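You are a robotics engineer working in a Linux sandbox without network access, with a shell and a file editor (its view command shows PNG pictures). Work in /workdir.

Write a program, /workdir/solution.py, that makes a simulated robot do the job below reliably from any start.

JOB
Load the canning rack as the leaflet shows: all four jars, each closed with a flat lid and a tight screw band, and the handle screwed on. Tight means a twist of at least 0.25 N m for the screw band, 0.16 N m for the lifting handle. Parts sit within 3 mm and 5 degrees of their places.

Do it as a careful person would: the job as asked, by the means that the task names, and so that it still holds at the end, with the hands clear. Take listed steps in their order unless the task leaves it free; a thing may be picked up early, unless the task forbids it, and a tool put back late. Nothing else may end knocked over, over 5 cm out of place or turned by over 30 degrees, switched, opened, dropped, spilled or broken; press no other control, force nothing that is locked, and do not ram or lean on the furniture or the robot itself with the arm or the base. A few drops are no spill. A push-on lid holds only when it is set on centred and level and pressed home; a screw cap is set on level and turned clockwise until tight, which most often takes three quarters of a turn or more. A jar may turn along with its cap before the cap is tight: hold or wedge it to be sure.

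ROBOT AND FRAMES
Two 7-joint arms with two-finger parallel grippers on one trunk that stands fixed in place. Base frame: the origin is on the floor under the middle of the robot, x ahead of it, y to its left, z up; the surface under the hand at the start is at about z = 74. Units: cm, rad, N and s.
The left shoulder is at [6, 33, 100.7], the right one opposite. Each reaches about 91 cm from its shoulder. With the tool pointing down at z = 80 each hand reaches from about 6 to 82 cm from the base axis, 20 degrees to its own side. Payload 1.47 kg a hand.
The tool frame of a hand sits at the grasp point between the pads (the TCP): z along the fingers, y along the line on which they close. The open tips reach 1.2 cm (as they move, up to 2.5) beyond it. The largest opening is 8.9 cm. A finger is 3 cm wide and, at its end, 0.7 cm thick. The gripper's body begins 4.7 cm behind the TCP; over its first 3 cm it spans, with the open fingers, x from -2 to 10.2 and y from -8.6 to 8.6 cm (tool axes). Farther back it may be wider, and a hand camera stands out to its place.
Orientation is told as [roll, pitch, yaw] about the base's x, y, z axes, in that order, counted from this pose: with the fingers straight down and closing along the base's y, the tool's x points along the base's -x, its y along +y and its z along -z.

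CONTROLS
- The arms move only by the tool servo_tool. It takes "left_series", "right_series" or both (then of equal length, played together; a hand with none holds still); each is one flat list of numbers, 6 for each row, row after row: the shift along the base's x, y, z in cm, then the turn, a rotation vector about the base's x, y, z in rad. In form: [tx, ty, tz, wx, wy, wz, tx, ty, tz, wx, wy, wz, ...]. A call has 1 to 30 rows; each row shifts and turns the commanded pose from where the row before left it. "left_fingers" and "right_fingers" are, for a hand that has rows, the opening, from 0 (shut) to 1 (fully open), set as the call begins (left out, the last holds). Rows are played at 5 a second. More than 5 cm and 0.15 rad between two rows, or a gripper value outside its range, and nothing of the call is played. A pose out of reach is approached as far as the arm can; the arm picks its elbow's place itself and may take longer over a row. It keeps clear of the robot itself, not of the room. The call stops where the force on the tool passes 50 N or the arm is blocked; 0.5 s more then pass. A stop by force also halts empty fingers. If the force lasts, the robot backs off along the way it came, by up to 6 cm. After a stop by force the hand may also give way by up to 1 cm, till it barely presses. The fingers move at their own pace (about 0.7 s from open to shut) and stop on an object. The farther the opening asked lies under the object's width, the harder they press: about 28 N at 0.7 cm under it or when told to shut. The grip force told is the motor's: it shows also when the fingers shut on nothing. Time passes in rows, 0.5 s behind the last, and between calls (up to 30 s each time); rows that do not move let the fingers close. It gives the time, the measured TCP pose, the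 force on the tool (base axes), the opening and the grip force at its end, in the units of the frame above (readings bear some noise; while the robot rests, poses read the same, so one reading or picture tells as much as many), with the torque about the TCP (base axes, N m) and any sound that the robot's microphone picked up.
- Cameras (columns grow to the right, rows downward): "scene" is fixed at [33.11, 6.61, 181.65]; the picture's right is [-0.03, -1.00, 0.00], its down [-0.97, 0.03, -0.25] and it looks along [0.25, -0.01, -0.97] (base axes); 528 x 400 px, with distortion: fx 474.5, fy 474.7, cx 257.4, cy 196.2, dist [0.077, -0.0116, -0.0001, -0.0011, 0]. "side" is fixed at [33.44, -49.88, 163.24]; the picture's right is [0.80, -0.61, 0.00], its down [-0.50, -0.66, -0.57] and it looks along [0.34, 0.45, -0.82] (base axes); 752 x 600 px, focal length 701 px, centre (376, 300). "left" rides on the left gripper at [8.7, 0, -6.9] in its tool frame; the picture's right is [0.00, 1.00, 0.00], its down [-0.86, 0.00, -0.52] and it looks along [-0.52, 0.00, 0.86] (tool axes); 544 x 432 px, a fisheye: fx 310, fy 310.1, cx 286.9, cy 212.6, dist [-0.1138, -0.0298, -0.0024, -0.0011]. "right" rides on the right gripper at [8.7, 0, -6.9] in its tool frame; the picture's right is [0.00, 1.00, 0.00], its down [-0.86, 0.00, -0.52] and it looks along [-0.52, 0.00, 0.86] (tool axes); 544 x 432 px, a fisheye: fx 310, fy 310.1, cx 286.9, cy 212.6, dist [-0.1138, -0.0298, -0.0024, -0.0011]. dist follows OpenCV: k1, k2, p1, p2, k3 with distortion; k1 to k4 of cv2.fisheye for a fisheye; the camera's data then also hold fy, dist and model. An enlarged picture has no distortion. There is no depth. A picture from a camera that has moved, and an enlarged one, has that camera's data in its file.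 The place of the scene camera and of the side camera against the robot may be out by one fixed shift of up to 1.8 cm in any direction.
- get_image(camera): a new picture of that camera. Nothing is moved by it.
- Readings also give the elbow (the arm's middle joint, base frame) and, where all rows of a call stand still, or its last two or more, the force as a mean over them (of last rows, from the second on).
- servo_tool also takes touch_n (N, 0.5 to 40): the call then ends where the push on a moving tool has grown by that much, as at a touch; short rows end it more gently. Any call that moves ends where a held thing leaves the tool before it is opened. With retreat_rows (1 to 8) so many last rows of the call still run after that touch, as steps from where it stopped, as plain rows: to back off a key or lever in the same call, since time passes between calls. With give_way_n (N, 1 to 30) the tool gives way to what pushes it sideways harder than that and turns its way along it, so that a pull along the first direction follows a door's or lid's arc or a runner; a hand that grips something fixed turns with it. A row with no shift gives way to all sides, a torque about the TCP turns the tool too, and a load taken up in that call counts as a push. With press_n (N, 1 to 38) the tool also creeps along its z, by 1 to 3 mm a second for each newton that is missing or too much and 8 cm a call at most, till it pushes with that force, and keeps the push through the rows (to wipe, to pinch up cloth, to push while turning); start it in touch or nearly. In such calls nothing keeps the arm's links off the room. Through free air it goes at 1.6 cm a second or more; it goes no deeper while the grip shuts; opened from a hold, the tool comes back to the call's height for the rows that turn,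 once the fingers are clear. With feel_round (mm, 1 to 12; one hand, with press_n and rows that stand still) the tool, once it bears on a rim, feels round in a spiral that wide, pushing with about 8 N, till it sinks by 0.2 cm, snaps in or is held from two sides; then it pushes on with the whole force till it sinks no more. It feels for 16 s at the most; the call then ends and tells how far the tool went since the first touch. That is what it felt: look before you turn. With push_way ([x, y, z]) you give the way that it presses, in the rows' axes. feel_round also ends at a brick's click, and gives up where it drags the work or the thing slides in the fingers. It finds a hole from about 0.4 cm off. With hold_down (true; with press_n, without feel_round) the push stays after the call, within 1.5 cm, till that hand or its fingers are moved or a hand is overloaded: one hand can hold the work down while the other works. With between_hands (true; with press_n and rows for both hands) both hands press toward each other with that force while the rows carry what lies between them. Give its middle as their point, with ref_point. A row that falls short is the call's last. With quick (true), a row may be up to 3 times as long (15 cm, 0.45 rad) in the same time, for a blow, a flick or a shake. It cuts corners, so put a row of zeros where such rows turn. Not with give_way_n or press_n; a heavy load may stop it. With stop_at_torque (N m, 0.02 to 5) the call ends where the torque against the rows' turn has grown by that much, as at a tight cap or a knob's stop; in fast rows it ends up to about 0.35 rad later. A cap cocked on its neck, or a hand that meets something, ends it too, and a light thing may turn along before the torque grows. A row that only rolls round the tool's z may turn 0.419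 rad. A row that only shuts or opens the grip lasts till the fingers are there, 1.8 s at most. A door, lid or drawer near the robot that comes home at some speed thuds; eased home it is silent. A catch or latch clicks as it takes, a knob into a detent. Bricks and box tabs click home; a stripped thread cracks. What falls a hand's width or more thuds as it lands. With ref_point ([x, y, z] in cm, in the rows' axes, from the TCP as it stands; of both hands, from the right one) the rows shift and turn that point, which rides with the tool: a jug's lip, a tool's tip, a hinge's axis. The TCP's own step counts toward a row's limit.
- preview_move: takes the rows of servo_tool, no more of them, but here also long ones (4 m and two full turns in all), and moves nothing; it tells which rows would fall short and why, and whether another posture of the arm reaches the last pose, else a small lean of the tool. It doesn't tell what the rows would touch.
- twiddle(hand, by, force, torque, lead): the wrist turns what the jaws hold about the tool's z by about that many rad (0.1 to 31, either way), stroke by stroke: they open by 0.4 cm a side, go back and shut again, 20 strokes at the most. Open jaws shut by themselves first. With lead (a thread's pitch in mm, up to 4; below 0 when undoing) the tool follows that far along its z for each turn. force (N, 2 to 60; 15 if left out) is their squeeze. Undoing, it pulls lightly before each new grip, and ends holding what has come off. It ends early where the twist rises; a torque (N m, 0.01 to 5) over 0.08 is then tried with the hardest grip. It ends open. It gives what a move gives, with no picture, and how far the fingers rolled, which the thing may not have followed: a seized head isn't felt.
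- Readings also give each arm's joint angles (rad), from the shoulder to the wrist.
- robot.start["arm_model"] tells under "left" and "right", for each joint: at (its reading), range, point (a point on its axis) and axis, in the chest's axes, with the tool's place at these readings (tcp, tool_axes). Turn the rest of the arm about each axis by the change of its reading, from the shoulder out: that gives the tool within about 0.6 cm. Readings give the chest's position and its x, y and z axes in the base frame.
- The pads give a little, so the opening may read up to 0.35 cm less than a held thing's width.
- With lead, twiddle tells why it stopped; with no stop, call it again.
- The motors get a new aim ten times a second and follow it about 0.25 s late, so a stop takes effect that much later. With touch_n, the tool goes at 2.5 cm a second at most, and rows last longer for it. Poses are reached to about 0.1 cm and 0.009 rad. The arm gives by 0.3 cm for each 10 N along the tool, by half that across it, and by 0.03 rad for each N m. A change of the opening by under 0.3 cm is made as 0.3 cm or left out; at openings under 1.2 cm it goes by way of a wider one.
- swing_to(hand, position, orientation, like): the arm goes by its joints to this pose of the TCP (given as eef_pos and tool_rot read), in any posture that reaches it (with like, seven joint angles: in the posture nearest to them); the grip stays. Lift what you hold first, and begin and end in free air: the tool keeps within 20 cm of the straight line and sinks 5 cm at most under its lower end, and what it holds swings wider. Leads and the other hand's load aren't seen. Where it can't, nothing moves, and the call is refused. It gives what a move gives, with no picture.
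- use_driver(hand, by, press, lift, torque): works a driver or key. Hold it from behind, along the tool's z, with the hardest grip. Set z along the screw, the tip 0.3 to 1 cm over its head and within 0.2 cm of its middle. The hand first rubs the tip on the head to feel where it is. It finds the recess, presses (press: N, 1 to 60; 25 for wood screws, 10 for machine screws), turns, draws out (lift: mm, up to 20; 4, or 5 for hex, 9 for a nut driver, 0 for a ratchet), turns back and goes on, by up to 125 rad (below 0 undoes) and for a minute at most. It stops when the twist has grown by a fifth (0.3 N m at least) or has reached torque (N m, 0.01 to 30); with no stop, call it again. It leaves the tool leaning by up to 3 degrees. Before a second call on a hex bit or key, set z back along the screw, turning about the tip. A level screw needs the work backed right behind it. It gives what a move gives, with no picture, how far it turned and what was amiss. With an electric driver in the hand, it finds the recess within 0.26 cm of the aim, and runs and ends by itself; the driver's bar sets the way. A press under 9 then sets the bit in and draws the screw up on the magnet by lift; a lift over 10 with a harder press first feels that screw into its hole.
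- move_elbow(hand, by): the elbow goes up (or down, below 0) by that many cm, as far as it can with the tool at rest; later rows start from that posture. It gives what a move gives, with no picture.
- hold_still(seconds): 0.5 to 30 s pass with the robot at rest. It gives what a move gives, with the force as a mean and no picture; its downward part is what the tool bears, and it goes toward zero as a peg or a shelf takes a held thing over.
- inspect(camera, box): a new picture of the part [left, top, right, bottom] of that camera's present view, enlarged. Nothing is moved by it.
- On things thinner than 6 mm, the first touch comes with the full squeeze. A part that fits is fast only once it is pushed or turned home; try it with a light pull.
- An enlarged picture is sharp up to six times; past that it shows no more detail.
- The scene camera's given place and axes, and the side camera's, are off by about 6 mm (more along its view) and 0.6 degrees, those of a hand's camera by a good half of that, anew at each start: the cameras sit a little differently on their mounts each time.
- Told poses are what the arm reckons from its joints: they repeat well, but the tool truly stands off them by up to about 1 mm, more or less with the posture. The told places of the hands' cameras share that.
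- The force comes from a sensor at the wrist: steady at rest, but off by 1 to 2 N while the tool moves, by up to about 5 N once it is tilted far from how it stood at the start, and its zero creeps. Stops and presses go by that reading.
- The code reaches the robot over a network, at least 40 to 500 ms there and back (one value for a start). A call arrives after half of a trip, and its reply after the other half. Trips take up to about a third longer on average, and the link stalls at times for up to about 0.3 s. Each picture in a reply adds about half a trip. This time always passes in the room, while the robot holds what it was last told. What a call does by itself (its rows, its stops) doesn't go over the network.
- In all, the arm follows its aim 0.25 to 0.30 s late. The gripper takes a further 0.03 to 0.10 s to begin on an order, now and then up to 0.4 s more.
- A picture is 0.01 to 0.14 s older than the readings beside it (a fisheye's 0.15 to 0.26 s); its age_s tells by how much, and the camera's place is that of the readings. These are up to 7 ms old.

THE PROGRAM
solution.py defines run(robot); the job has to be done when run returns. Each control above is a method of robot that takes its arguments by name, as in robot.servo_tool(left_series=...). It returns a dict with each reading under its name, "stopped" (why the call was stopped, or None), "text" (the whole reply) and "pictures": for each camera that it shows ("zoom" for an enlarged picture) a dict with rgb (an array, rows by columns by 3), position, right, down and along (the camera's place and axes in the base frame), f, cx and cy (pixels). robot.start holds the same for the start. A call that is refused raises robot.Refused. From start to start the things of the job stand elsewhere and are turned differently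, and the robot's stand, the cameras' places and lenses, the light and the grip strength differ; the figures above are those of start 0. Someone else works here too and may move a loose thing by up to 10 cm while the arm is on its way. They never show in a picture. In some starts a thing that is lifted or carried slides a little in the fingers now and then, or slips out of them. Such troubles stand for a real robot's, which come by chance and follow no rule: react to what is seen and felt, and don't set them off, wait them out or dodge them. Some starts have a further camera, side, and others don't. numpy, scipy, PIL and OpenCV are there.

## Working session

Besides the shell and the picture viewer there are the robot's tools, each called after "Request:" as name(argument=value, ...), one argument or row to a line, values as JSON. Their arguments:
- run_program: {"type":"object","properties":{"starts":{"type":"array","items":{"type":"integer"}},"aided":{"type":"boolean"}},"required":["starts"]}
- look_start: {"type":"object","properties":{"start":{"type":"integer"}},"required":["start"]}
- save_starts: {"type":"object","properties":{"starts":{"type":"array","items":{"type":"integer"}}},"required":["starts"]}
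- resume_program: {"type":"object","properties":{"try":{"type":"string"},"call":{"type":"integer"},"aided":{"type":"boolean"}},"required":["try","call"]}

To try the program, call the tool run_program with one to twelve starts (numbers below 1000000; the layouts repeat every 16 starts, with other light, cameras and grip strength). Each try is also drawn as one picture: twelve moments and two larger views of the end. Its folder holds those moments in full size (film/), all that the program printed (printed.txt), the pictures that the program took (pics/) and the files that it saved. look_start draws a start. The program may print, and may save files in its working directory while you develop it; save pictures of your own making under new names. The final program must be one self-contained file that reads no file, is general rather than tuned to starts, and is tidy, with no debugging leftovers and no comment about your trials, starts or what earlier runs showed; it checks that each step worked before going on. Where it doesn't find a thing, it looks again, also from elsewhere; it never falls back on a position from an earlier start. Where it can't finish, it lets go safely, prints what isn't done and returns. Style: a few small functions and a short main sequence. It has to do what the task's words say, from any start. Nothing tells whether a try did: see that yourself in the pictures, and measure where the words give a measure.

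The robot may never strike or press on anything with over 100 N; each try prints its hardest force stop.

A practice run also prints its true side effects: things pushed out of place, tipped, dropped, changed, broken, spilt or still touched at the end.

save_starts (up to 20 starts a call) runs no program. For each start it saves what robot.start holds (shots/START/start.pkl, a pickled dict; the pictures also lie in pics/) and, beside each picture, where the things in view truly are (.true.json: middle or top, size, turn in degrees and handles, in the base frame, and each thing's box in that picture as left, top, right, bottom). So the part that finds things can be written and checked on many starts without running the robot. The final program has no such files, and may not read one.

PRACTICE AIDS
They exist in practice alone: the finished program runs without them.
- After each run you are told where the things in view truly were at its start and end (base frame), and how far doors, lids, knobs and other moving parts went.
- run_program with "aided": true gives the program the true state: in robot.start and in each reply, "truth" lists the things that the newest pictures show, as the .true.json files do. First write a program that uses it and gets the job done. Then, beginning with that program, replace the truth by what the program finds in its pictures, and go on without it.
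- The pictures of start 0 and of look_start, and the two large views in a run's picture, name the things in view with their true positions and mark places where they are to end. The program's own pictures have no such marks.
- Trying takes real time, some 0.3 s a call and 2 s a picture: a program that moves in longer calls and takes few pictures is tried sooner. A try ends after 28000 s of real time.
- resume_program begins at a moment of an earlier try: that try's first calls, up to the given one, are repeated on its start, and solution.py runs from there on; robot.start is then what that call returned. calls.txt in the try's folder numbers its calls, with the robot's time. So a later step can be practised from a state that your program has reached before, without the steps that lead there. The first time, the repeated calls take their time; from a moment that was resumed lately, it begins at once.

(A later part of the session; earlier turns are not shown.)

```bash
cd /workdir && wc -l dev/main.py && sed -n 1,420p dev/main.py
```

```text
813 dev/main.py
"""Load the canning rack: four jars, four flat lids, four screw bands, then the lifting handle."""
from collections import namedtuple

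import cv2
import numpy as np
from scipy.ndimage import gaussian_filter1d, map_coordinates, maximum_filter
from scipy.optimize import least_squares
from scipy.spatial import cKDTree
from scipy.spatial.transform import Rotation as Rot

TABLE = 74.0
PEGS = TABLE + 2.0             # the lids lie on the pegs of a wooden stand
PLATE = TABLE + 0.9            # top of the rack's plate
PITCH = 1.245                  # of the holes in that plate
JAR_TOP = PLATE + 6.6          # mouth of a jar that stands in its cup
LEAN = 0.45                    # the fingers lean outward: more reach, and the camera looks down
CAMERA = np.array([8.7, 0.0, -6.9])
MIDDLE = np.array([60.0, 0.0, TABLE])
HOME = np.diag([-1.0, 1.0, -1.0])
UP = np.array([0.0, 0.0, 1.0])
STILL = [0.0] * 6

# bite: height of the fingertips over the part's underside; wide, shut: finger openings;
# rest: height of its underside on the rack before it is screwed; over: the same just before it is lowered;
# proud: how far above its rest the lowering may end
Part = namedtuple("Part", "name width height bite wide shut rest over proud")
JAR = Part("canning jar", 5.55, 6.6, 2.9, 7.4, 0.0, PLATE, PLATE + 2.8, 0.8)
LID = Part("flat lid", 4.45, 0.4, -0.55, 6.0, 4.0, JAR_TOP - 0.2, JAR_TOP + 1.4, 0.9)
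BAND = Part("screw band", 5.3, 1.4, 0.2, 6.8, 0.0, JAR_TOP - 0.5, JAR_TOP + 1.6, 0.4)
HANDLE = Part("lifting handle", 2.95, 13.3, 10.4, 4.8, 0.0, PLATE + 0.45, PLATE + 2.6, 0.4)

# face: radii between which the top has the part's tint; rings: radii of its edges; least: score that counts;
# top, held: circles (see fit_circles) seen from above, and in the fingers; slide: how far it may slip in them
Look = namedtuple("Look", "face rings least top held slide")
LOOKS = {
    JAR: Look((0, 1.6), (1.9,), 0.6, [(1.9, 6.6, 0)], [(1.95, 6.6, 1), (2.05, 5.72, -1)], 0.3),
    LID: Look((1.0, 2.2), (1.87, 2.28), 0.58, [(1.87, 0.4, 0)], [(1.87, 0.4, 0), (2.23, 0.3, 0)], 0.0),
    BAND: Look((2.05, 2.55), (1.92, 2.66), 0.55, [(1.92, 1.4, 0), (2.66, 1.4, 0)],
               [(1.92, 1.35, 0), (2.7, 1.3, -1), (2.7, 0, 1)], 0.3),
    HANDLE: Look((0, 1.2), (1.4,), 0.62, [(1.4, 13.3, 0)], [(1.9, 0.2, 0), (1.1, 0.4, 1)], 0.0),
}


class Trouble(Exception):
    """A step did not work."""


# ---------------------------------------------------------------- geometry

def turn(axis, angle):
    return Rot.from_rotvec(np.asarray(axis, float) * angle).as_matrix()


def way(heading):
    return np.array([np.cos(heading), np.sin(heading), 0.0])


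def bearing(v):
    return np.arctan2(v[1], v[0])


def apart(a, b):
    return np.hypot(a[0] - b[0], a[1] - b[1])


def at(p, z):
    return np.array([p[0], p[1], z], float)


def line_distance(p, a, b):
    """Distance on the table from the point p to the stretch from a to b."""
    p, stretch = (p - a)[:2], (b - a)[:2]
    return apart(p, stretch * np.clip(p @ stretch / max(stretch @ stretch, 1e-9), 0, 1))


def attitude(heading, lean):
    """Tool axes with the camera toward the heading and the fingers leaning that way."""
    return turn(UP, heading) @ turn([0, 1, 0], -lean) @ np.diag([1.0, -1.0, -1.0])


def grasp_pose(part, base, heading, lean=LEAN):
    """Tool pose that puts the low corners of the fingertips beside an upright part."""
    tip = np.interp(part.width, [3, 4.5, 5.4, 7], [2.45, 2.33, 2.2, 1.85])
    ahead = 1.5 * np.cos(lean) - tip * np.sin(lean) - 0.4
    z = max(base[2] + part.bite, TABLE) + tip * np.cos(lean) + 1.5 * np.sin(lean)
    return at(base, z) + ahead * way(heading), attitude(heading, lean)


def rod_poses(knob, foot, outward):
    """Tool poses on the lying handle: first the one from which it can be stood up, then far-reaching ones."""
    heading = bearing(knob - foot)
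    along = heading if np.cos(heading - outward) > 0 else heading + np.pi
    middle = (knob + foot) / 2 - 1.5 * way(along)
    grips = [(knob - 4.2 * way(heading), attitude(heading, -LEAN))]
    grips += [(middle, turn(way(outward - np.pi / 2), lean) @ attitude(along, 0)) for lean in (0.0, 0.15, 0.3)]
    grips += [(middle, attitude(along, lean)) for lean in (0.5, 0.8)]
    poses = []
    for point, R in grips:
        tips = -2.45 * R[2, 2] + 1.5 * abs(R[2, 0]) + 2.2 * abs(R[2, 1])
        poses.append((at(point, TABLE + 1.7) + R[:, 2] * (tips - 1.35) / R[2, 2], R))
    return poses


# ---------------------------------------------------------------- seeing

class View:
    """A picture and its camera, put right by the small shift and turn of the camera's mount."""

    def __init__(self, picture, mount=STILL):
        axes = np.array([picture["right"], picture["down"], picture["along"]], float)
        self.picture = picture
        self.position = picture["position"] + np.array(mount[:3]) @ axes
        self.axes = Rot.from_rotvec(mount[3:]).as_matrix().T @ axes

    def project(self, points):
        lens = self.picture
        x, y, z = np.moveaxis((points - self.position) @ self.axes.T, -1, 0)
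        k, off = lens.get("dist", [0] * 5), np.hypot(x, y) + 1e-9
        if lens.get("model") == "fisheye":
            angle = np.arctan2(off, z)
            scale = angle * np.polyval([*k[3::-1], 1], np.minimum(angle, 1.2) ** 2) / off
            u, v = x * scale, y * scale
        else:
            u, v = x / z, y / z
            r2 = np.minimum(u * u + v * v, 2)
            scale = np.polyval([k[4], k[1], k[0], 1], r2)
            u, v = (u * scale + 2 * k[2] * u * v + k[3] * (r2 + 2 * u * u),
                    v * scale + 2 * k[3] * u * v + k[2] * (r2 + 2 * v * v))
        return np.stack([lens["f"] * u + lens["cx"], lens.get("fy", lens["f"]) * v + lens["cy"]], -1)

    def colours(self, points):
        """The colours seen at a two-dimensional array of points, scaled so that the table is a middle grey."""
        rgb = self.picture["rgb"]
        sample = rgb[::8, ::8].reshape(-1, 3)
        grey = np.median(sample[sample.min(-1) > 0.5 * np.percentile(sample, 70)], axis=0)
        seen = cv2.remap(rgb, np.float32(self.project(points)), None, cv2.INTER_CUBIC, borderValue=grey.tolist())
        return np.float32(seen * (128 / grey))

    def light(self, points):
        return np.log(self.colours(points).mean(-1) + 10)


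def level_grid(centre, half, step):
    """Points of a level square round the centre, rows along x and columns along y."""
    count = round(half / step)
    i, j = np.mgrid[-count:count + 1, -count:count + 1] * step
    return centre + np.stack([i, j, 0 * i], -1)


def peaks(score, grid, spacing, least):
    """Places of the local maxima of a score over a grid, the best first."""
    tops = (score == maximum_filter(score, spacing)) & (score > least)
    tops[[0, -1]] = tops[:, [0, -1]] = False
    i, j = np.nonzero(tops)
    places, values, step = grid[i, j], score[i, j], grid[1, 0, 0] - grid[0, 0, 0]
    for axis, (di, dj) in enumerate(np.eye(2, dtype=int)):
        before, after = score[i - di, j - dj], score[i + di, j + dj]
        places[:, axis] += step * (after - before) / (2 * (2 * values - before - after) + 1e-9)
    return places[np.argsort(-values)]


def ring_mean(image, inner, outer, step):
    """For each pixel, the mean of the image between two distances from it."""
    distance = np.linalg.norm(level_grid(np.zeros(3), outer, step), axis=-1)
    ring = np.float32((distance >= inner) & (distance <= outer))
    return cv2.filter2D(np.float32(image), -1, ring / ring.sum(), borderType=cv2.BORDER_CONSTANT)


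def roundness(colours, radius):
    """For each pixel, how well the edges at that many pixels from it run round it (-1 to 1)."""
    image = cv2.GaussianBlur(np.sqrt(colours), (0, 0), 1.0)
    slope = sum(unit * part for unit, part in zip((1, 1j), np.gradient(image, axis=(0, 1))))
    field = (slope ** 2).sum(-1) / ((abs(slope) ** 2).sum(-1) + 0.02)
    i, j = np.mgrid[-int(radius) - 2:int(radius) + 3, -int(radius) - 2:int(radius) + 3]
    ring = np.maximum(1.2 - abs(np.hypot(i, j) - radius), 0)
    kernel = ring * np.exp(2j * np.arctan2(j, i)) / ring.sum()
    return sum(cv2.filter2D(np.float32(f(field)), -1, f(kernel), borderType=cv2.BORDER_CONSTANT)
               for f in (np.real, np.imag))


def tint(colours, part):
    """Where a picture has the colour of that kind of part: jam red, gold, steel grey or black."""
    red, green, blue = np.moveaxis(colours, -1, 0)
    if part is JAR:
        return red - green > 0.38 * (red + 10)
    if part is BAND:
        return (green - blue > 0.34 * (green + 10)) & (red > green)
    if part is LID:
        return (red - blue < 0.2 * (red + 10)) & (green > 30)
    return (colours.max(-1) < 45) & (red - blue < 10)


def spots(view, part, centre, half, least, step=0.1):
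    """Undersides of the upright parts of one kind that rest at the centre's height, the clearest first."""
    grid = level_grid(centre + part.height * UP, half + 3, step)
    colours = view.colours(grid)
    share = ring_mean(tint(colours, part), *LOOKS[part].face, step)
    edges = np.mean([roundness(colours, radius / step) for radius in LOOKS[part].rings], axis=0)
    return list(peaks(edges + np.minimum(share - 0.85, 0), grid, round(4 / step), least) - part.height * UP)


def fit_circles(view, circles, base, slide=0.0):
    """Refine a part's place by its circles; returns the place and how clear the circles are there.

    A circle is a radius, a height and the half that is seen: the near one (1), the far one (-1) or both (0).
    """
    facing = bearing(view.position - base)
    rims = np.array([[*way(angle + facing), *(radius * way(angle + facing) + height * UP)]
                     for radius, height, half in circles
                     for angle in np.arange(0, 2 * np.pi, 0.1 / radius) if half * np.cos(angle) >= 0])
    normals, offsets, place, stiff = rims[:, :3], rims[:, 3:], np.array(base, float), 0.3 / (slide + 1e-6)
    for width in (0.16, 0.12, 0.1, 0.08, 0.08, 0.08, 0.08, 0.08):
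        span = np.linspace(-2.5, 2.5, 21) * width
        profiles = np.sqrt(view.colours(place + offsets[:, None] + span[:, None] * normals[:, None]))
        energy = (np.gradient(profiles, span, axis=1) ** 2).sum(-1) * np.exp(-(span / width) ** 2 / 2)
        weight = np.sqrt(energy.mean(1) / (energy.mean(1) + 10))
        misses = 1.3 * (energy @ span) / (energy.sum(1) + 1e-6)
        rays = place + offsets - view.position
        effect = np.c_[normals[:, :2], -(rays * normals).sum(1) / rays[:, 2]]
        place += np.linalg.lstsq(np.r_[effect * weight[:, None], [stiff * UP]],
                                 np.r_[misses * weight, stiff * (base[2] - place[2])], rcond=None)[0]
    return place, weight.mean()


def held_place(view, part, guess):
    """Where the underside of the part in the fingers is; it may have slid along them."""
    look, along = LOOKS[part], way(bearing(view.position - guess))
    fits = [fit_circles(view, look.held, guess + shift * along, look.slide) for shift in np.linspace(-0.75, 0.75, 7)]
    return max(fits, key=lambda fit: fit[1] - 0.03 * apart(fit[0], guess))[0]


def lid_level(view, place):
    """The height of a loose lid: on its peg if the stand's wood shows round it, else on the table."""
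    ring = np.array([[radius * way(angle) for angle in np.arange(0, 6.2, 0.1)] for radius in (2.8, 3.1, 3.4)])
    return PEGS if tint(view.colours(at(place, PEGS - 1) + ring), LID).mean() < 0.62 else TABLE


def lying_handles(view, centre, half):
    """Dark knobs with a straight, bright rod on them, the clearest first: each knob's middle and the foot's end."""
    grid = level_grid(at(centre, TABLE + 1.6), half, 0.15)
    dark = np.clip((75 - view.colours(grid).max(-1)) / 30, 0, 1)
    blobs = ring_mean(dark, 0, 1.7, 0.15) - 2 * ring_mean(dark, 2.5, 3.2, 0.15)
    headings = np.arange(0, 2 * np.pi, 0.02)
    fan = np.multiply.outer(np.exp(1j * headings), np.linspace(2.6, 8.4, 20)[:, None] + 1j * np.linspace(-1.6, 1.6, 33))
    strips = np.stack([fan.real, fan.imag, 0 * fan.real], -1).reshape(len(fan), -1, 3)
    found = []
    for knob in peaks(cv2.GaussianBlur(blobs, (0, 0), 1.5), grid, 21, 0.48):
        light = view.light(knob + strips).reshape(fan.shape)
        middle, left, right = light[..., 11:22], light[..., :1], light[..., -1:]
        contrast = (abs(middle - (left + right) / 2) - abs(left - right) / 2).mean(-1) * (middle.mean(-1) > 3.8)
        rod = np.percentile(contrast, 30, axis=1)
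        edges = abs(np.median(np.gradient(light, axis=2), axis=1))
        sharp = gaussian_filter1d(np.sqrt(edges[:, 9:16].mean(1) * edges[:, 17:24].mean(1)), 2, mode="wrap")
        if rod.max() > 0.1:
            near = np.cos(headings - headings[rod.argmax()]) > 0.98
            found.append((knob, knob + 11.8 * way(headings[np.argmax(sharp * near)])))
    return found


def clutter(view):
    """Points of the table at which the picture shows the edge of something."""
    grid = level_grid(MIDDLE, 62, 0.4)
    return grid[np.hypot(*np.gradient(cv2.GaussianBlur(view.light(grid), (0, 0), 1))) > 0.04][:, :2]


def rack_outline(view):
    """The middle of the rack's round plate, or None."""
    grid = level_grid(at(MIDDLE, PLATE), 50, 0.25)
    return next(iter(peaks(roundness(view.colours(grid), 10.15 / 0.25), grid, 41, 0.46)), None)


def hole_grid(view, guess, trust=0.0):
    """Match the rack's grid of holes: its middle and turn, the holes' steps in the grid and their places."""
    grid = level_grid(at(guess, PLATE), 21, 0.06)
    hole = cv2.GaussianBlur(np.float32(np.hypot(*np.mgrid[-8:9, -8:9]) > 3.7), (0, 0), 0.9)
    holes = peaks(np.pad(cv2.matchTemplate(view.light(grid), hole, cv2.TM_CCOEFF_NORMED), 8), grid, 9, 0.85)
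    z = holes @ [1, 1j, 0]
    pitches = PITCH * np.outer(np.linspace(0.92, 1.08, 13), np.exp(1j * np.arange(0, np.pi / 2, 0.01)))
    turned = z / pitches.reshape(-1, 1)
    waves = np.array([np.exp(2j * np.pi * f(turned)).sum(-1) for f in (np.real, np.imag)])
    best = np.argmax(abs(waves).sum(0))
    steps = turned[best] - np.angle(waves[:, best]) @ [1, 1j] / (2 * np.pi)
    good = abs(steps - np.round(steps)) < 0.2
    if good.sum() < 15:
        return None
    steps, z = np.round(steps[good]), z[good]
    pitch = np.vdot(steps - steps.mean(), z - z.mean()) / (len(z) * steps.var())
    # the middle is the node that has the plate's edge round it and no holes on it or beyond that edge
    nodes = np.round(np.median(steps.real) + 1j * np.median(steps.imag)) + [1, 1j] @ np.mgrid[-7:8, -7:8].reshape(2, -1)
    middles = z.mean() + pitch * (nodes - steps.mean())
    pixels = [(f(middles) - grid[0, 0, k]) / 0.12 for k, f in enumerate((np.real, np.imag))]
    score = map_coordinates(roundness(view.colours(grid[::2, ::2]), 8.15 * abs(pitch) / 0.12), pixels, order=1)
    score -= 0.05 * (abs(abs(steps - nodes[:, None]) - 4) > 3.4).sum(-1)
    score += trust * (abs(middles - complex(*guess[:2])) < 0.5)
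    second, node = np.argsort(score)[-2:]
    if score[node] < score[second] + 0.08:
        return None
    return np.array([middles[node].real, middles[node].imag, PLATE]), np.angle(pitch), steps - nodes[node], holes[good]


def camera_mount(pictures, guess):
    """Work out how a hand's camera sits on its mount from views of the rack's holes; None if they don't agree."""
    grids = [hole_grid(View(picture), guess) for picture in pictures]
    if any(grid is None or apart(grid[0], grids[0][0]) > 2.5 for grid in grids):
        return None
    middle, yaw = grids[0][:2]
    # unknowns: the rack's place and turn, the mount, and the arm's own small error in each picture
    spread = np.r_[9, 9, 1, 0.25, 0.25, 0.4, [0.004] * 3, ([0.05] * 3 + [0.0015] * 3) * len(pictures)]

    def misfit(scaled):
        errors, x = [scaled], scaled * spread
        for picture, (_, own_yaw, steps, holes), sag in zip(pictures, grids, x[9:].reshape(-1, 6)):
            z = PITCH * steps * np.exp(1j * (yaw + x[2] + np.pi / 2 * np.round((own_yaw - yaw) * 2 / np.pi)))
            model = middle + np.c_[x[0] + z.real, x[1] + z.imag, 0 * z.real]
            pixels = View(picture, x[3:9] + sag).project(model) - View(picture).project(holes)
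            errors.append(np.arcsinh(pixels.ravel() / 0.3))
        return np.concatenate(errors)
    return (least_squares(misfit, 0 * spread).x * spread)[3:9]


# ---------------------------------------------------------------- one arm

class Hand:
    def __init__(self, robot, name):
        self.robot, self.name = robot, name
        self.side = 1 if name == "left" else -1
        self.shoulder = np.add(robot.start["chest position"], robot.start["arm_model"][name]["point"][1])
        self.mount = np.zeros(6)
        self.parked = False
        self.read(robot.start)

    def read(self, reply):
        def reading(key):
            return np.array(reply[f"{self.name}_{key}"])
        self.p, self.R = reading("eef_pos"), Rot.from_euler("xyz", reading("tool_rot")).as_matrix() @ HOME
        self.gap, self.gripping = float(reading("finger_gap")), reading("grip_force") > 1.5
        self.torque, self.roll = reading("wrist_torque"), self.side * reading("joint angles")[6]
        self.stopped = reply["stopped"]

    def point(self, hold):
        """Base coordinates of a point given in the tool frame."""
        return self.p + self.R @ hold

    def outward(self, p):
        return bearing(np.subtract(p[:2], self.shoulder[:2]))

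    def reaches(self, p, R):
        """True if the wrist stays short of the stretched arm's length."""
        arm = p - 24.7 * R[:, 2] - self.shoulder
        along = arm @ R[:, 2]
        return np.hypot(along, np.linalg.norm(arm - along * R[:, 2]) - 7.6) < 64.2

    def lean_for(self, part, *bases):
        """The least lean at which the hand can grip the part at all these places, or None."""
        for lean in (LEAN, 0.55, 0.65, 0.8):
            poses = [grasp_pose(part, base, self.outward(base), lean) for base in bases]
            if all(self.reaches(p + rise * UP, R) for p, R in poses for rise in (0, 4)):
                return lean
        return None

    def play(self, rows, gap=None, **how):
        """Run rows; True if nothing stopped them."""
        if gap is not None:
            how[self.name + "_fingers"] = min(float(gap) / 8.9, 1.0)
        for first in range(0, len(rows), 30):
            how[self.name + "_series"] = np.ravel(rows[first:first + 30]).astype(float).tolist()
            self.read(self.robot.servo_tool(**how))
            if self.stopped:
                break
        return not self.stopped

    def move(self, *poses, step=4.0, **how):
        rows, p, R = [], self.p, self.R
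        for p1, R1 in poses:
            row = np.r_[p1 - p, Rot.from_matrix(R1 @ R.T).as_rotvec()]
            count = int(np.ceil(max(np.linalg.norm(row[:3]) / step, np.linalg.norm(row[3:]) / 0.14, 1e-6)))
            rows += [row / count] * count
            p, R = p1, R1
        return self.play(rows + [STILL], **how)

    def swing(self, p, R):
        """Go to a pose in a posture whose wrist is not wound up."""
        roll = (bearing(R[:, 0]) - self.outward(p) + np.pi) % (2 * np.pi) - np.pi
        like = np.array([-self.side * self.outward(p), 0.1, 0.0, 1.9, 0.0, 1.0, self.side * roll])
        self.read(self.robot.swing_to(hand=self.name, position=p.tolist(), like=like.tolist(),
                                      orientation=Rot.from_matrix(R @ HOME).as_euler("xyz").tolist()))

    def lower(self, depth):
        """Go down gently, till a touch."""
        self.play([[0, 0, -0.2, 0, 0, 0]] * int(np.ceil(max(depth, 0.2) / 0.2)), touch_n=3)

    def press(self, rows, force, **how):
        return self.play(rows, press_n=force, push_way=[0, 0, -1], **how)

    def close_on(self, above, p, R, shut, width):
        """Come down to a pose and shut the fingers; True if they hold something of that width."""
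        self.move((at(p, above), R))
        return self.move((p, R), step=0.5, touch_n=8) and self.play([STILL], gap=shut) and self.holds(width)

    def holds(self, width):
        return self.gripping and abs(self.gap - width) < 0.4

    def let_go(self, width):
        self.play([STILL] * 3 + [[0, 0, 1.5, 0, 0, 0]] * 2, gap=max(width + 1.3, self.gap + 0.8 * self.gripping))

    def look(self):
        return View(self.robot.get_image(camera=self.name)["pictures"][self.name], self.mount)


# ---------------------------------------------------------------- the job

class Job:
    def __init__(self, robot):
        self.robot = robot
        self.hands = Hand(robot, "left"), Hand(robot, "right")
        self.floor = TABLE + 13.5          # height at which an empty hand clears everything
        self.rack, self.yaw, self.clutter = None, 0.0, None
        self.loose = {part: [] for part in LOOKS}
        self.fitted = {part: [] for part in LOOKS}
```

```bash
cd /workdir && sed -n 420,830p dev/main.py
```

```text
    # ---- getting about

    def nearest_hand(self, p):
        return min(self.hands, key=lambda hand: apart(hand.shoulder, p))

    def place_of(self, part, cup):
        offset = 0 if part is HANDLE else 6.63 * way(self.yaw + np.pi / 4 + cup * np.pi / 2)
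        return at(self.rack + offset, part.rest)

    def in_the_open(self, p):
        within = p[0] > 24 and abs(p[1]) < 60 and apart(p, self.nearest_hand(p).shoulder) < 93
        return within and apart(p, self.rack) > 11.5

    def park(self, hand):
        if hand.parked:
            return
        if hand.p[2] < TABLE + 22:
            back = hand.p - 6 * way(hand.outward(hand.p)) * (apart(hand.p, hand.shoulder) > 50)
            hand.move((at(hand.p, max(hand.p[2], self.floor)), hand.R), (at(back, TABLE + 25), hand.R))
        hand.swing(np.array([42.0, 48.0 * hand.side, TABLE + 32]), attitude(0.3 * hand.side, LEAN))
        hand.parked = True

    def make_room(self, hand):
        self.park(self.hands[hand is self.hands[0]])
        hand.parked = False

    def travel(self, hand, p, R, gap):
        """Take the empty hand to a pose, over everything on the table."""
        self.make_room(hand)
        if not hand.move((at(hand.p, max(hand.p[2], self.floor)), hand.R), (p, R), gap=gap):
            raise Trouble(f"the {hand.name} hand's way was blocked")

    def look_down(self, hand, point, gap, heading=None, lean=LEAN, rise=0.0):
        """A view from straight above the point."""
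        R = attitude(hand.outward(point) if heading is None else heading, lean)
        self.travel(hand, at(point - R @ CAMERA, self.floor + rise), R, gap)
        return hand.look()

    # ---- finding things

    def outlooks(self):
        """Ever new views of the table: from the fixed cameras, then from the hands, and all that once more."""
        for _ in range(2):
            for camera in [name for name in ("scene", "side") if name in self.robot.start["pictures"]]:
                for hand in self.hands:
                    self.park(hand)
                view = View(self.robot.get_image(camera=camera)["pictures"][camera])
                rack = rack_outline(view)
                if rack is not None and self.rack is not None and apart(rack, self.rack) < 4:
                    view.position += self.rack - rack
                if camera == "scene":
                    self.clutter = cKDTree(clutter(view))
                yield view
            for point in [62, -20], [62, 20], [56, 44], [56, -44], [42, -10]:
                yield self.look_down(self.nearest_hand(point), at(point, TABLE), 8.9, 0.0, 0.55, 17)

    def calibrate(self, hand):
        """Learn how the hand's camera sits from three views of the rack; True if that worked."""
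        out = hand.outward(self.rack)
        point = self.rack - max(apart(self.rack, hand.shoulder) - 68, 3) * way(out)
        pictures = [self.look_down(hand, point + 4 * offset * way(out + np.pi / 2), 8.9, out + offset, rise=1).picture
                    for offset in (-0.9, 0.0, 0.9)]
        mount = camera_mount(pictures, self.rack)
        if mount is not None:
            hand.mount = mount
        return mount is not None and self.find_rack(View(pictures[1], mount))

    def survey(self):
        """Find the rack, set up both hands' cameras on it and find the loose parts."""
        for view in self.outlooks():
            self.rack = rack_outline(view)
            if self.rack is not None and all(self.calibrate(hand) for hand in self.hands):
                break
        else:
            raise Trouble("the rack was not found")
        for part in JAR, LID, BAND:
            self.loose[part] = self.search(part, self.outlooks())

    def search(self, part, views):
        """Rough places of the loose parts of one kind, from the first of the views that shows any."""
        for view in views:
            places = spots(view, part, at(MIDDLE, PEGS if part is LID else TABLE), 60, LOOKS[part].least, 0.15)
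            if part is HANDLE:
                places = [(knob + foot) / 2 for knob, foot in lying_handles(view, MIDDLE, 62)] + places
            places = [p for p in places if self.in_the_open(p)]
            if places:
                return places[:4]
        raise Trouble(f"no {part.name} was found")

    def find_rack(self, view, trust=0.0):
        grid = hole_grid(view, self.rack, trust)
        if grid is not None:
            self.rack = grid[0]
            self.yaw += (grid[1] - self.yaw + np.pi / 4) % (np.pi / 2) - np.pi / 4
        return grid is not None

    def find(self, view, part, guess):
        """The exact place of a part that is on the rack at the guess, or on the table near it; or None."""
        if self.in_the_open(guess):
            others = [p for p in self.loose[part] if apart(p, guess) > 0]
            places = [p for p in spots(view, part, guess, 12, LOOKS[part].least)
                      if self.in_the_open(p) and all(apart(p, other) > 2.5 for other in others)]
            places = [at(p, lid_level(view, p)) if part is LID else p for p in places]
        else:
            places = [p for p in spots(view, part, guess, 3, 0.42) if apart(p, guess) < 2.5]
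        if not places:
            return None
        return fit_circles(view, LOOKS[part].top, min(places, key=lambda p: apart(p, guess)))[0]

    def find_on_rack(self, hand, part, cup, heading=None, lean=LEAN):
        """Look at a part's place on the rack, from higher up if need be; returns where the part is, or None."""
        for rise in 0, 5:
            view = self.look_down(hand, self.place_of(part, cup), part.wide, heading, lean, rise)
            if self.find_rack(view) or rise:
                seen = self.find(view, part, self.place_of(part, cup))
                if seen is not None:
                    return seen
        return None

    def free_spot(self, start, giver, taker, reach=74):
        """A clear place on the table within that reach of both hands."""
        grid = np.mgrid[36:77:2.0, -44:45:2.0].reshape(2, -1).T

        def distance(p):
            return np.linalg.norm(grid - p[:2], axis=1)
        room = [self.clutter.query(grid)[0] + 2, distance(self.rack) - 11]
        room += [distance(p) - 1 for things in self.loose.values() for p in things]
        strain = [9 - np.min(room, axis=0), distance(taker.shoulder) - reach,
                  distance(giver.shoulder) - reach, 52 - distance(giver.shoulder)]
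        return at(grid[np.argmin(distance(start) + 30 * np.maximum(strain, 0).sum(axis=0))], TABLE)

    # ---- picking and placing upright parts

    def heading_for(self, hand, part, base, lean):
        """The heading near outward that keeps the fingers off the neighbours."""
        others = [(p, kind.width / 2) for kind, things in self.loose.items() for p in things
                  if p is not base and p[2] + kind.height > base[2] + part.bite]

        def merit(offset):
            p, R = grasp_pose(part, base, hand.outward(base) + offset, lean)
            fingers = [p + side * R[:, 1] * (part.wide / 2 + 0.6) for side in (1, -1)]
            room = min([apart(finger, q) - radius for finger in fingers for q, radius in others] + [3.0])
            return room - 0.3 * abs(offset) - 9 * (not hand.reaches(p + 2 * UP, R))
        return hand.outward(base) + max(np.arange(-0.75, 0.8, 0.25), key=merit)

    def grip(self, hand, part, base, heading, lean=LEAN):
        """Close on an upright part that was just looked at; True if it is held."""
        if hand.close_on(base[2] + part.height + 3.6, *grasp_pose(part, base, heading, lean), part.shut, part.width):
            return True
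        hand.let_go(part.width)
        return False

    def pick(self, hand, part, base, lean):
        """Take a loose part, or correct its place in the list; returns its underside in the tool frame, or None."""
        heading = self.heading_for(hand, part, base, lean)
        seen = self.find(self.look_down(hand, base, part.wide, heading, lean), part, base)
        self.loose[part] = [p for p in self.loose[part] if p is not base]
        if seen is not None:
            if apart(seen, base) < 2.5 and self.grip(hand, part, seen, heading, lean):
                return hand.R.T @ (seen - hand.p) * [1, 0, 1]
            self.loose[part].append(seen)
        return None

    def carry(self, hand, part, hold, goal, R):
        """Bring the held part's underside to the goal, as low as the jars on the way allow."""
        start = hand.point(hold)
        jars = self.loose[JAR] + [self.place_of(JAR, cup) for cup in self.fitted[JAR]]
        clear = len(jars) + (part is JAR) == 4 and all(line_distance(p, start, goal) > 7.5 for p in jars)
        z = max(TABLE + 3.7 if clear else JAR_TOP + 1.6, goal[2], start[2] + 1)
        lift = hand.p + (z - start[2]) * UP
        hand.move((lift, hand.R), (at(goal, z) - R @ hold, R), (goal - R @ hold, R), step=3.0)
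        return not hand.stopped and hand.holds(part.width)

    def set_down(self, hand, part, hold, lean, taker):
        """Put the held part on a free place from which the taker can fetch it."""
        spot = self.free_spot(hand.p, hand, taker)
        self.carry(hand, part, hold, spot + 1.5 * UP, attitude(hand.outward(spot), lean))
        if hand.holds(part.width):
            hand.lower(hand.point(hold)[2] - TABLE + 0.7)
        self.loose[part].append(at(hand.point(hold), TABLE))
        hand.let_go(part.width)

    def seat(self, hand, part, cup, hold, lean):
        """Line the held part up with its place by sight and lower it; True if it went home."""
        heading, under = hand.outward(self.place_of(part, cup)), {LID: JAR, BAND: LID}.get(part)
        R, aside = attitude(heading, lean), -5.8 * way(heading) * bool(under)
        for _ in range(4):
            expected = self.place_of(part, cup)
            if not self.carry(hand, part, hold, at(expected, part.over) + aside, R):
                break
            view = hand.look()
            self.find_rack(view, 0.2)
            goal = self.find(view, under, self.place_of(under, cup)) if under else self.place_of(part, cup)
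            if goal is None or apart(goal, expected) > 2:
                continue
            hold[:] = hand.R.T @ (held_place(view, part, hand.point(hold)) - hand.p)
            hand.move((at(goal, part.over) - R @ hold, R), step=2.0)
            hand.lower(part.over - part.rest + 0.5)
            if hand.point(hold)[2] > part.rest + part.proud and part is not LID:
                hand.press([STILL] * 5, 6, feel_round=3)
            if hand.point(hold)[2] < part.rest + part.proud:
                return True
        return False

    def place(self, hand, part, cup, hold, lean):
        """Put the held part on the rack and look at it there; True if it sits as it should."""
        if not self.seat(hand, part, cup, hold, lean) and hand.holds(part.width):
            self.set_down(hand, part, hold, lean, hand)
            self.find_rack(self.look_down(hand, self.place_of(part, cup), part.wide, lean=lean))
            return False
        hand.let_go(part.width)
        seen = self.find_on_rack(hand, part, cup, lean=lean)
        if seen is not None and apart(seen, self.place_of(part, cup)) < 0.5:
            return True
        self.loose[part] = [] if seen is None else self.loose[part] + [seen]
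        return False

    def install(self, part, cup):
        """Fetch one part, by way of the other hand if need be, and put it in its place."""
        views = self.outlooks()
        for _ in range(14):
            if not self.loose[part]:
                self.loose[part] = [self.stand_handle(views)] if part is HANDLE else self.search(part, views)
            goal = self.place_of(part, cup)
            base = min(self.loose[part], key=lambda p: apart(p, goal))
            able = [hand for hand in self.hands if hand.lean_for(part, base, goal)]
            hand = min(able, key=lambda h: max(apart(h.shoulder, base), apart(h.shoulder, goal)),
                       default=self.nearest_hand(base))
            lean = hand.lean_for(part, base, goal if able else base) or 0.95
            hold = self.pick(hand, part, base, lean)
            if hold is not None and not able:
                self.set_down(hand, part, hold, lean, self.nearest_hand(goal))
            elif hold is not None and self.place(hand, part, cup, hold, lean):
                self.fitted[part].append(cup)
                return
        raise Trouble(f"a {part.name} could not be put in its place")

    # ---- the lying handle

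    def stand_handle(self, views):
        """Find the handle and work on it till it stands on its foot; returns where it stands."""
        self.floor, places = TABLE + 19, []
        for _ in range(14):
            places = places or self.search(HANDLE, views)
            place = at(places.pop(0), TABLE)
            view = self.look_down(self.nearest_hand(place), place, 8.9, rise=4)
            standing = self.find(view, HANDLE, place)
            if standing is not None:
                return standing
            lying = [ends for ends in lying_handles(view, place, 18) if self.in_the_open(ends[0])]
            if lying:
                places = [self.lift_handle(*lying[0])]
        raise Trouble("the lifting handle could not be stood up")

    def lift_handle(self, knob, foot):
        """Take the handle by its rod and stand it up, or bring it nearer if it is too far; returns its new place."""
        hand = self.nearest_hand(knob)
        self.make_room(hand)
        poses = rod_poses(knob, foot, hand.outward((knob + foot) / 2))
        reached = [hand.reaches(p, R) and hand.reaches(p + 10 * UP, R) for p, R in poses[:-1]] + [True]
        p, R = poses[reached.index(True)]
        hand.swing(at(p - 3 * way(hand.outward(p)), TABLE + 22), R)
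        hand.move((at(p, TABLE + 14), R), gap=3.0)
        if hand.close_on(p[2] + 4, p, R, 0.0, 1.0):
            if reached[0]:
                spot = self.stand_up(hand, foot)
                if spot is not None:
                    return spot
            else:
                spot = self.free_spot(p, hand, hand, 57)
                z = p[2] + (9 if line_distance(self.rack, p, spot) < 18 else 4)
                if hand.move((at(p, z), R), (at(spot, z), R), (at(spot, p[2] + 1), R), step=3.0):
                    hand.lower(1.4)
        place = hand.p
        hand.let_go(1.7)
        self.park(hand)
        return place

    def stand_up(self, hand, foot):
        """Turn the held handle upright and leave it on a free place; returns that place, or None if it was lost."""
        spot = self.free_spot(hand.p, hand, self.nearest_hand(self.rack))
        hold, out = hand.R.T @ (at(foot, TABLE + 1.9) - hand.p), hand.outward(spot)
        ahead, upright = hand.outward(hand.p), attitude(out, np.pi / 2 - LEAN + 0.03)
        near = at(hand.shoulder + 50 * way(ahead), TABLE + 15)
        hand.move((hand.p + 9 * UP, hand.R), (near, hand.R), (near, attitude(ahead + hand.roll / 2, -LEAN)),
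                  (near, attitude(ahead, -LEAN)), *[(spot + z * UP - upright @ hold, upright) for z in (10, 2.5)],
                  step=3.0)
        if not hand.holds(1.0):
            return None
        hand.lower(4.0)
        hand.play([STILL], gap=5.5)
        back = hand.p - 7 * way(out) + 2 * UP
        hand.move((back, upright), (at(back, TABLE + 20), attitude(out, LEAN)), step=2.0)
        return spot

    # ---- screwing

    def regrip(self, hand, part, cup, offset):
        """Grip a part on its thread, turned back from outward by the offset; returns where it is."""
        for _ in range(3):
            heading = hand.outward(self.place_of(part, cup)) + offset
            seen = self.find_on_rack(hand, part, cup, heading)
            if seen is not None and self.grip(hand, part, at(seen, part.rest - 0.55), heading):
                return seen
        raise Trouble(f"the {part.name} could not be gripped on its thread")

    def run_down(self, hand, part, cup, turns, limit):
        """Screw a part on in strokes as long as the reach allows, by that many turns or till it resists."""
        while turns > 0:
            base = self.place_of(part, cup)
            half = next((half for half in (1.4, 1.2, 1.0, 0.8, 0.6) if all(
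                hand.reaches(*grasp_pose(part, base + UP, hand.outward(base) + end)) for end in (half, -half))), 0.45)
            self.regrip(hand, part, cup, half)
            count, start = int(np.ceil(2 * half / 0.14)), hand.roll
            free = hand.press([STILL] * 2 + [[0, 0, 0, 0, 0, -2 * half / count]] * count, 9,
                              give_way_n=2, stop_at_torque=limit)
            # the zero of the torque wanders over a long stroke, so only an early stop counts
            turns = turns - abs(hand.roll - start) / (2 * np.pi) if free or abs(hand.roll - start) > 0.8 else 0
            hand.let_go(part.width)

    def twist(self, hand, part, cup, aim, tilt):
        """Twist a part home in small steps, up to the aim; returns the highest twist felt.

        A jar would spin in its cup, so it is tipped by the tilt, which wedges it there, and set straight afterwards.
        """
        base = self.place_of(part, cup)
        across = way(hand.outward(base) + np.pi / 2)
        toward = across if across @ (base - self.rack) > 0 else -across
        hinge = np.cross(UP, toward)
        # the zero of the torque depends on the tool's attitude
        tipped = turn(hinge, tilt) @ attitude(hand.outward(base) + 0.1, LEAN)
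        self.travel(hand, at(base, self.floor + 2), tipped, part.wide)
        hand.play([STILL] * 3)
        zero, twists = hand.torque, [0.0]
        pivot = at(self.regrip(hand, part, cup, 0.25), PLATE + 1.0) + 2.65 * toward
        hand.press([STILL] * 3 + [np.r_[0, 0, 0, hinge * tilt / 7]] * 7, 9, ref_point=(pivot - hand.p).tolist())
        while len(twists) < 9 and max(twists) < aim and not hand.stopped:
            more = 0.005 * (0 < tilt < 0.33)
            tilt += 2 * more
            axis = turn(hinge, tilt) @ UP
            row = np.r_[more * np.cross(hinge, hand.p - pivot), more * hinge - 0.035 * axis]
            hand.press([row, row, STILL, STILL], 9)
            twists.append((hand.torque - zero) @ axis)
        hand.press([np.r_[0, 0, 0, -hinge * tilt / 6]] * 6 + [STILL] * 2, 5, ref_point=(pivot - hand.p).tolist())
        hand.let_go(part.width)
        return max(twists)

    def tighten(self, part, cup, turns, tight, tilt=0.0):
        """Screw a part on till it bears more than the twist that counts as tight, and see that it sits straight."""
        hand = self.nearest_hand(self.place_of(part, cup))
        for margin in np.linspace(0.07, 0.02, 8):
            self.run_down(hand, part, cup, turns, tight)
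            if self.twist(hand, part, cup, tight + 0.11, tilt) > tight + margin:
                seen = self.find_on_rack(hand, part, cup)
                if seen is not None and apart(seen, self.place_of(part, cup)) < 0.5:
                    return
        raise Trouble(f"the {part.name} did not end tight and straight")

    def withdraw(self, hand):
        """Set down whatever the hand still holds and take it away."""
        if hand.gripping:
            hand.lower(hand.p[2] - TABLE - 3)
            hand.let_go(hand.gap)
        self.park(hand)


def load_rack(job):
    job.survey()
    jars = np.mean(job.loose[JAR], axis=0)
    cups = sorted(range(4), key=lambda cup: -apart(job.place_of(JAR, cup), jars))
    for part in JAR, LID:
        for cup in cups:
            job.install(part, cup)
    for cup in cups:
        job.install(BAND, cup)
        job.tighten(BAND, cup, turns=1.35, tight=0.25, tilt=0.28)
    job.install(HANDLE, 0)
    job.tighten(HANDLE, 0, turns=6, tight=0.16)


def run(robot):
    job = Job(robot)
    try:
        load_rack(job)
    except (Trouble, robot.Refused) as trouble:
        counts = {part.name: (1 if part is HANDLE else 4) - len(cups) for part, cups in job.fitted.items()}
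        missing = ", ".join(f"{count} x {name}" for name, count in counts.items() if count)
        print(f"Not done: {trouble}. Not yet on the rack: {missing or 'nothing'}.")
    for hand in job.hands:
        try:
            job.withdraw(hand)
        except robot.Refused as refusal:
            print(f"The {hand.name} hand could not be parked: {refusal}")
```

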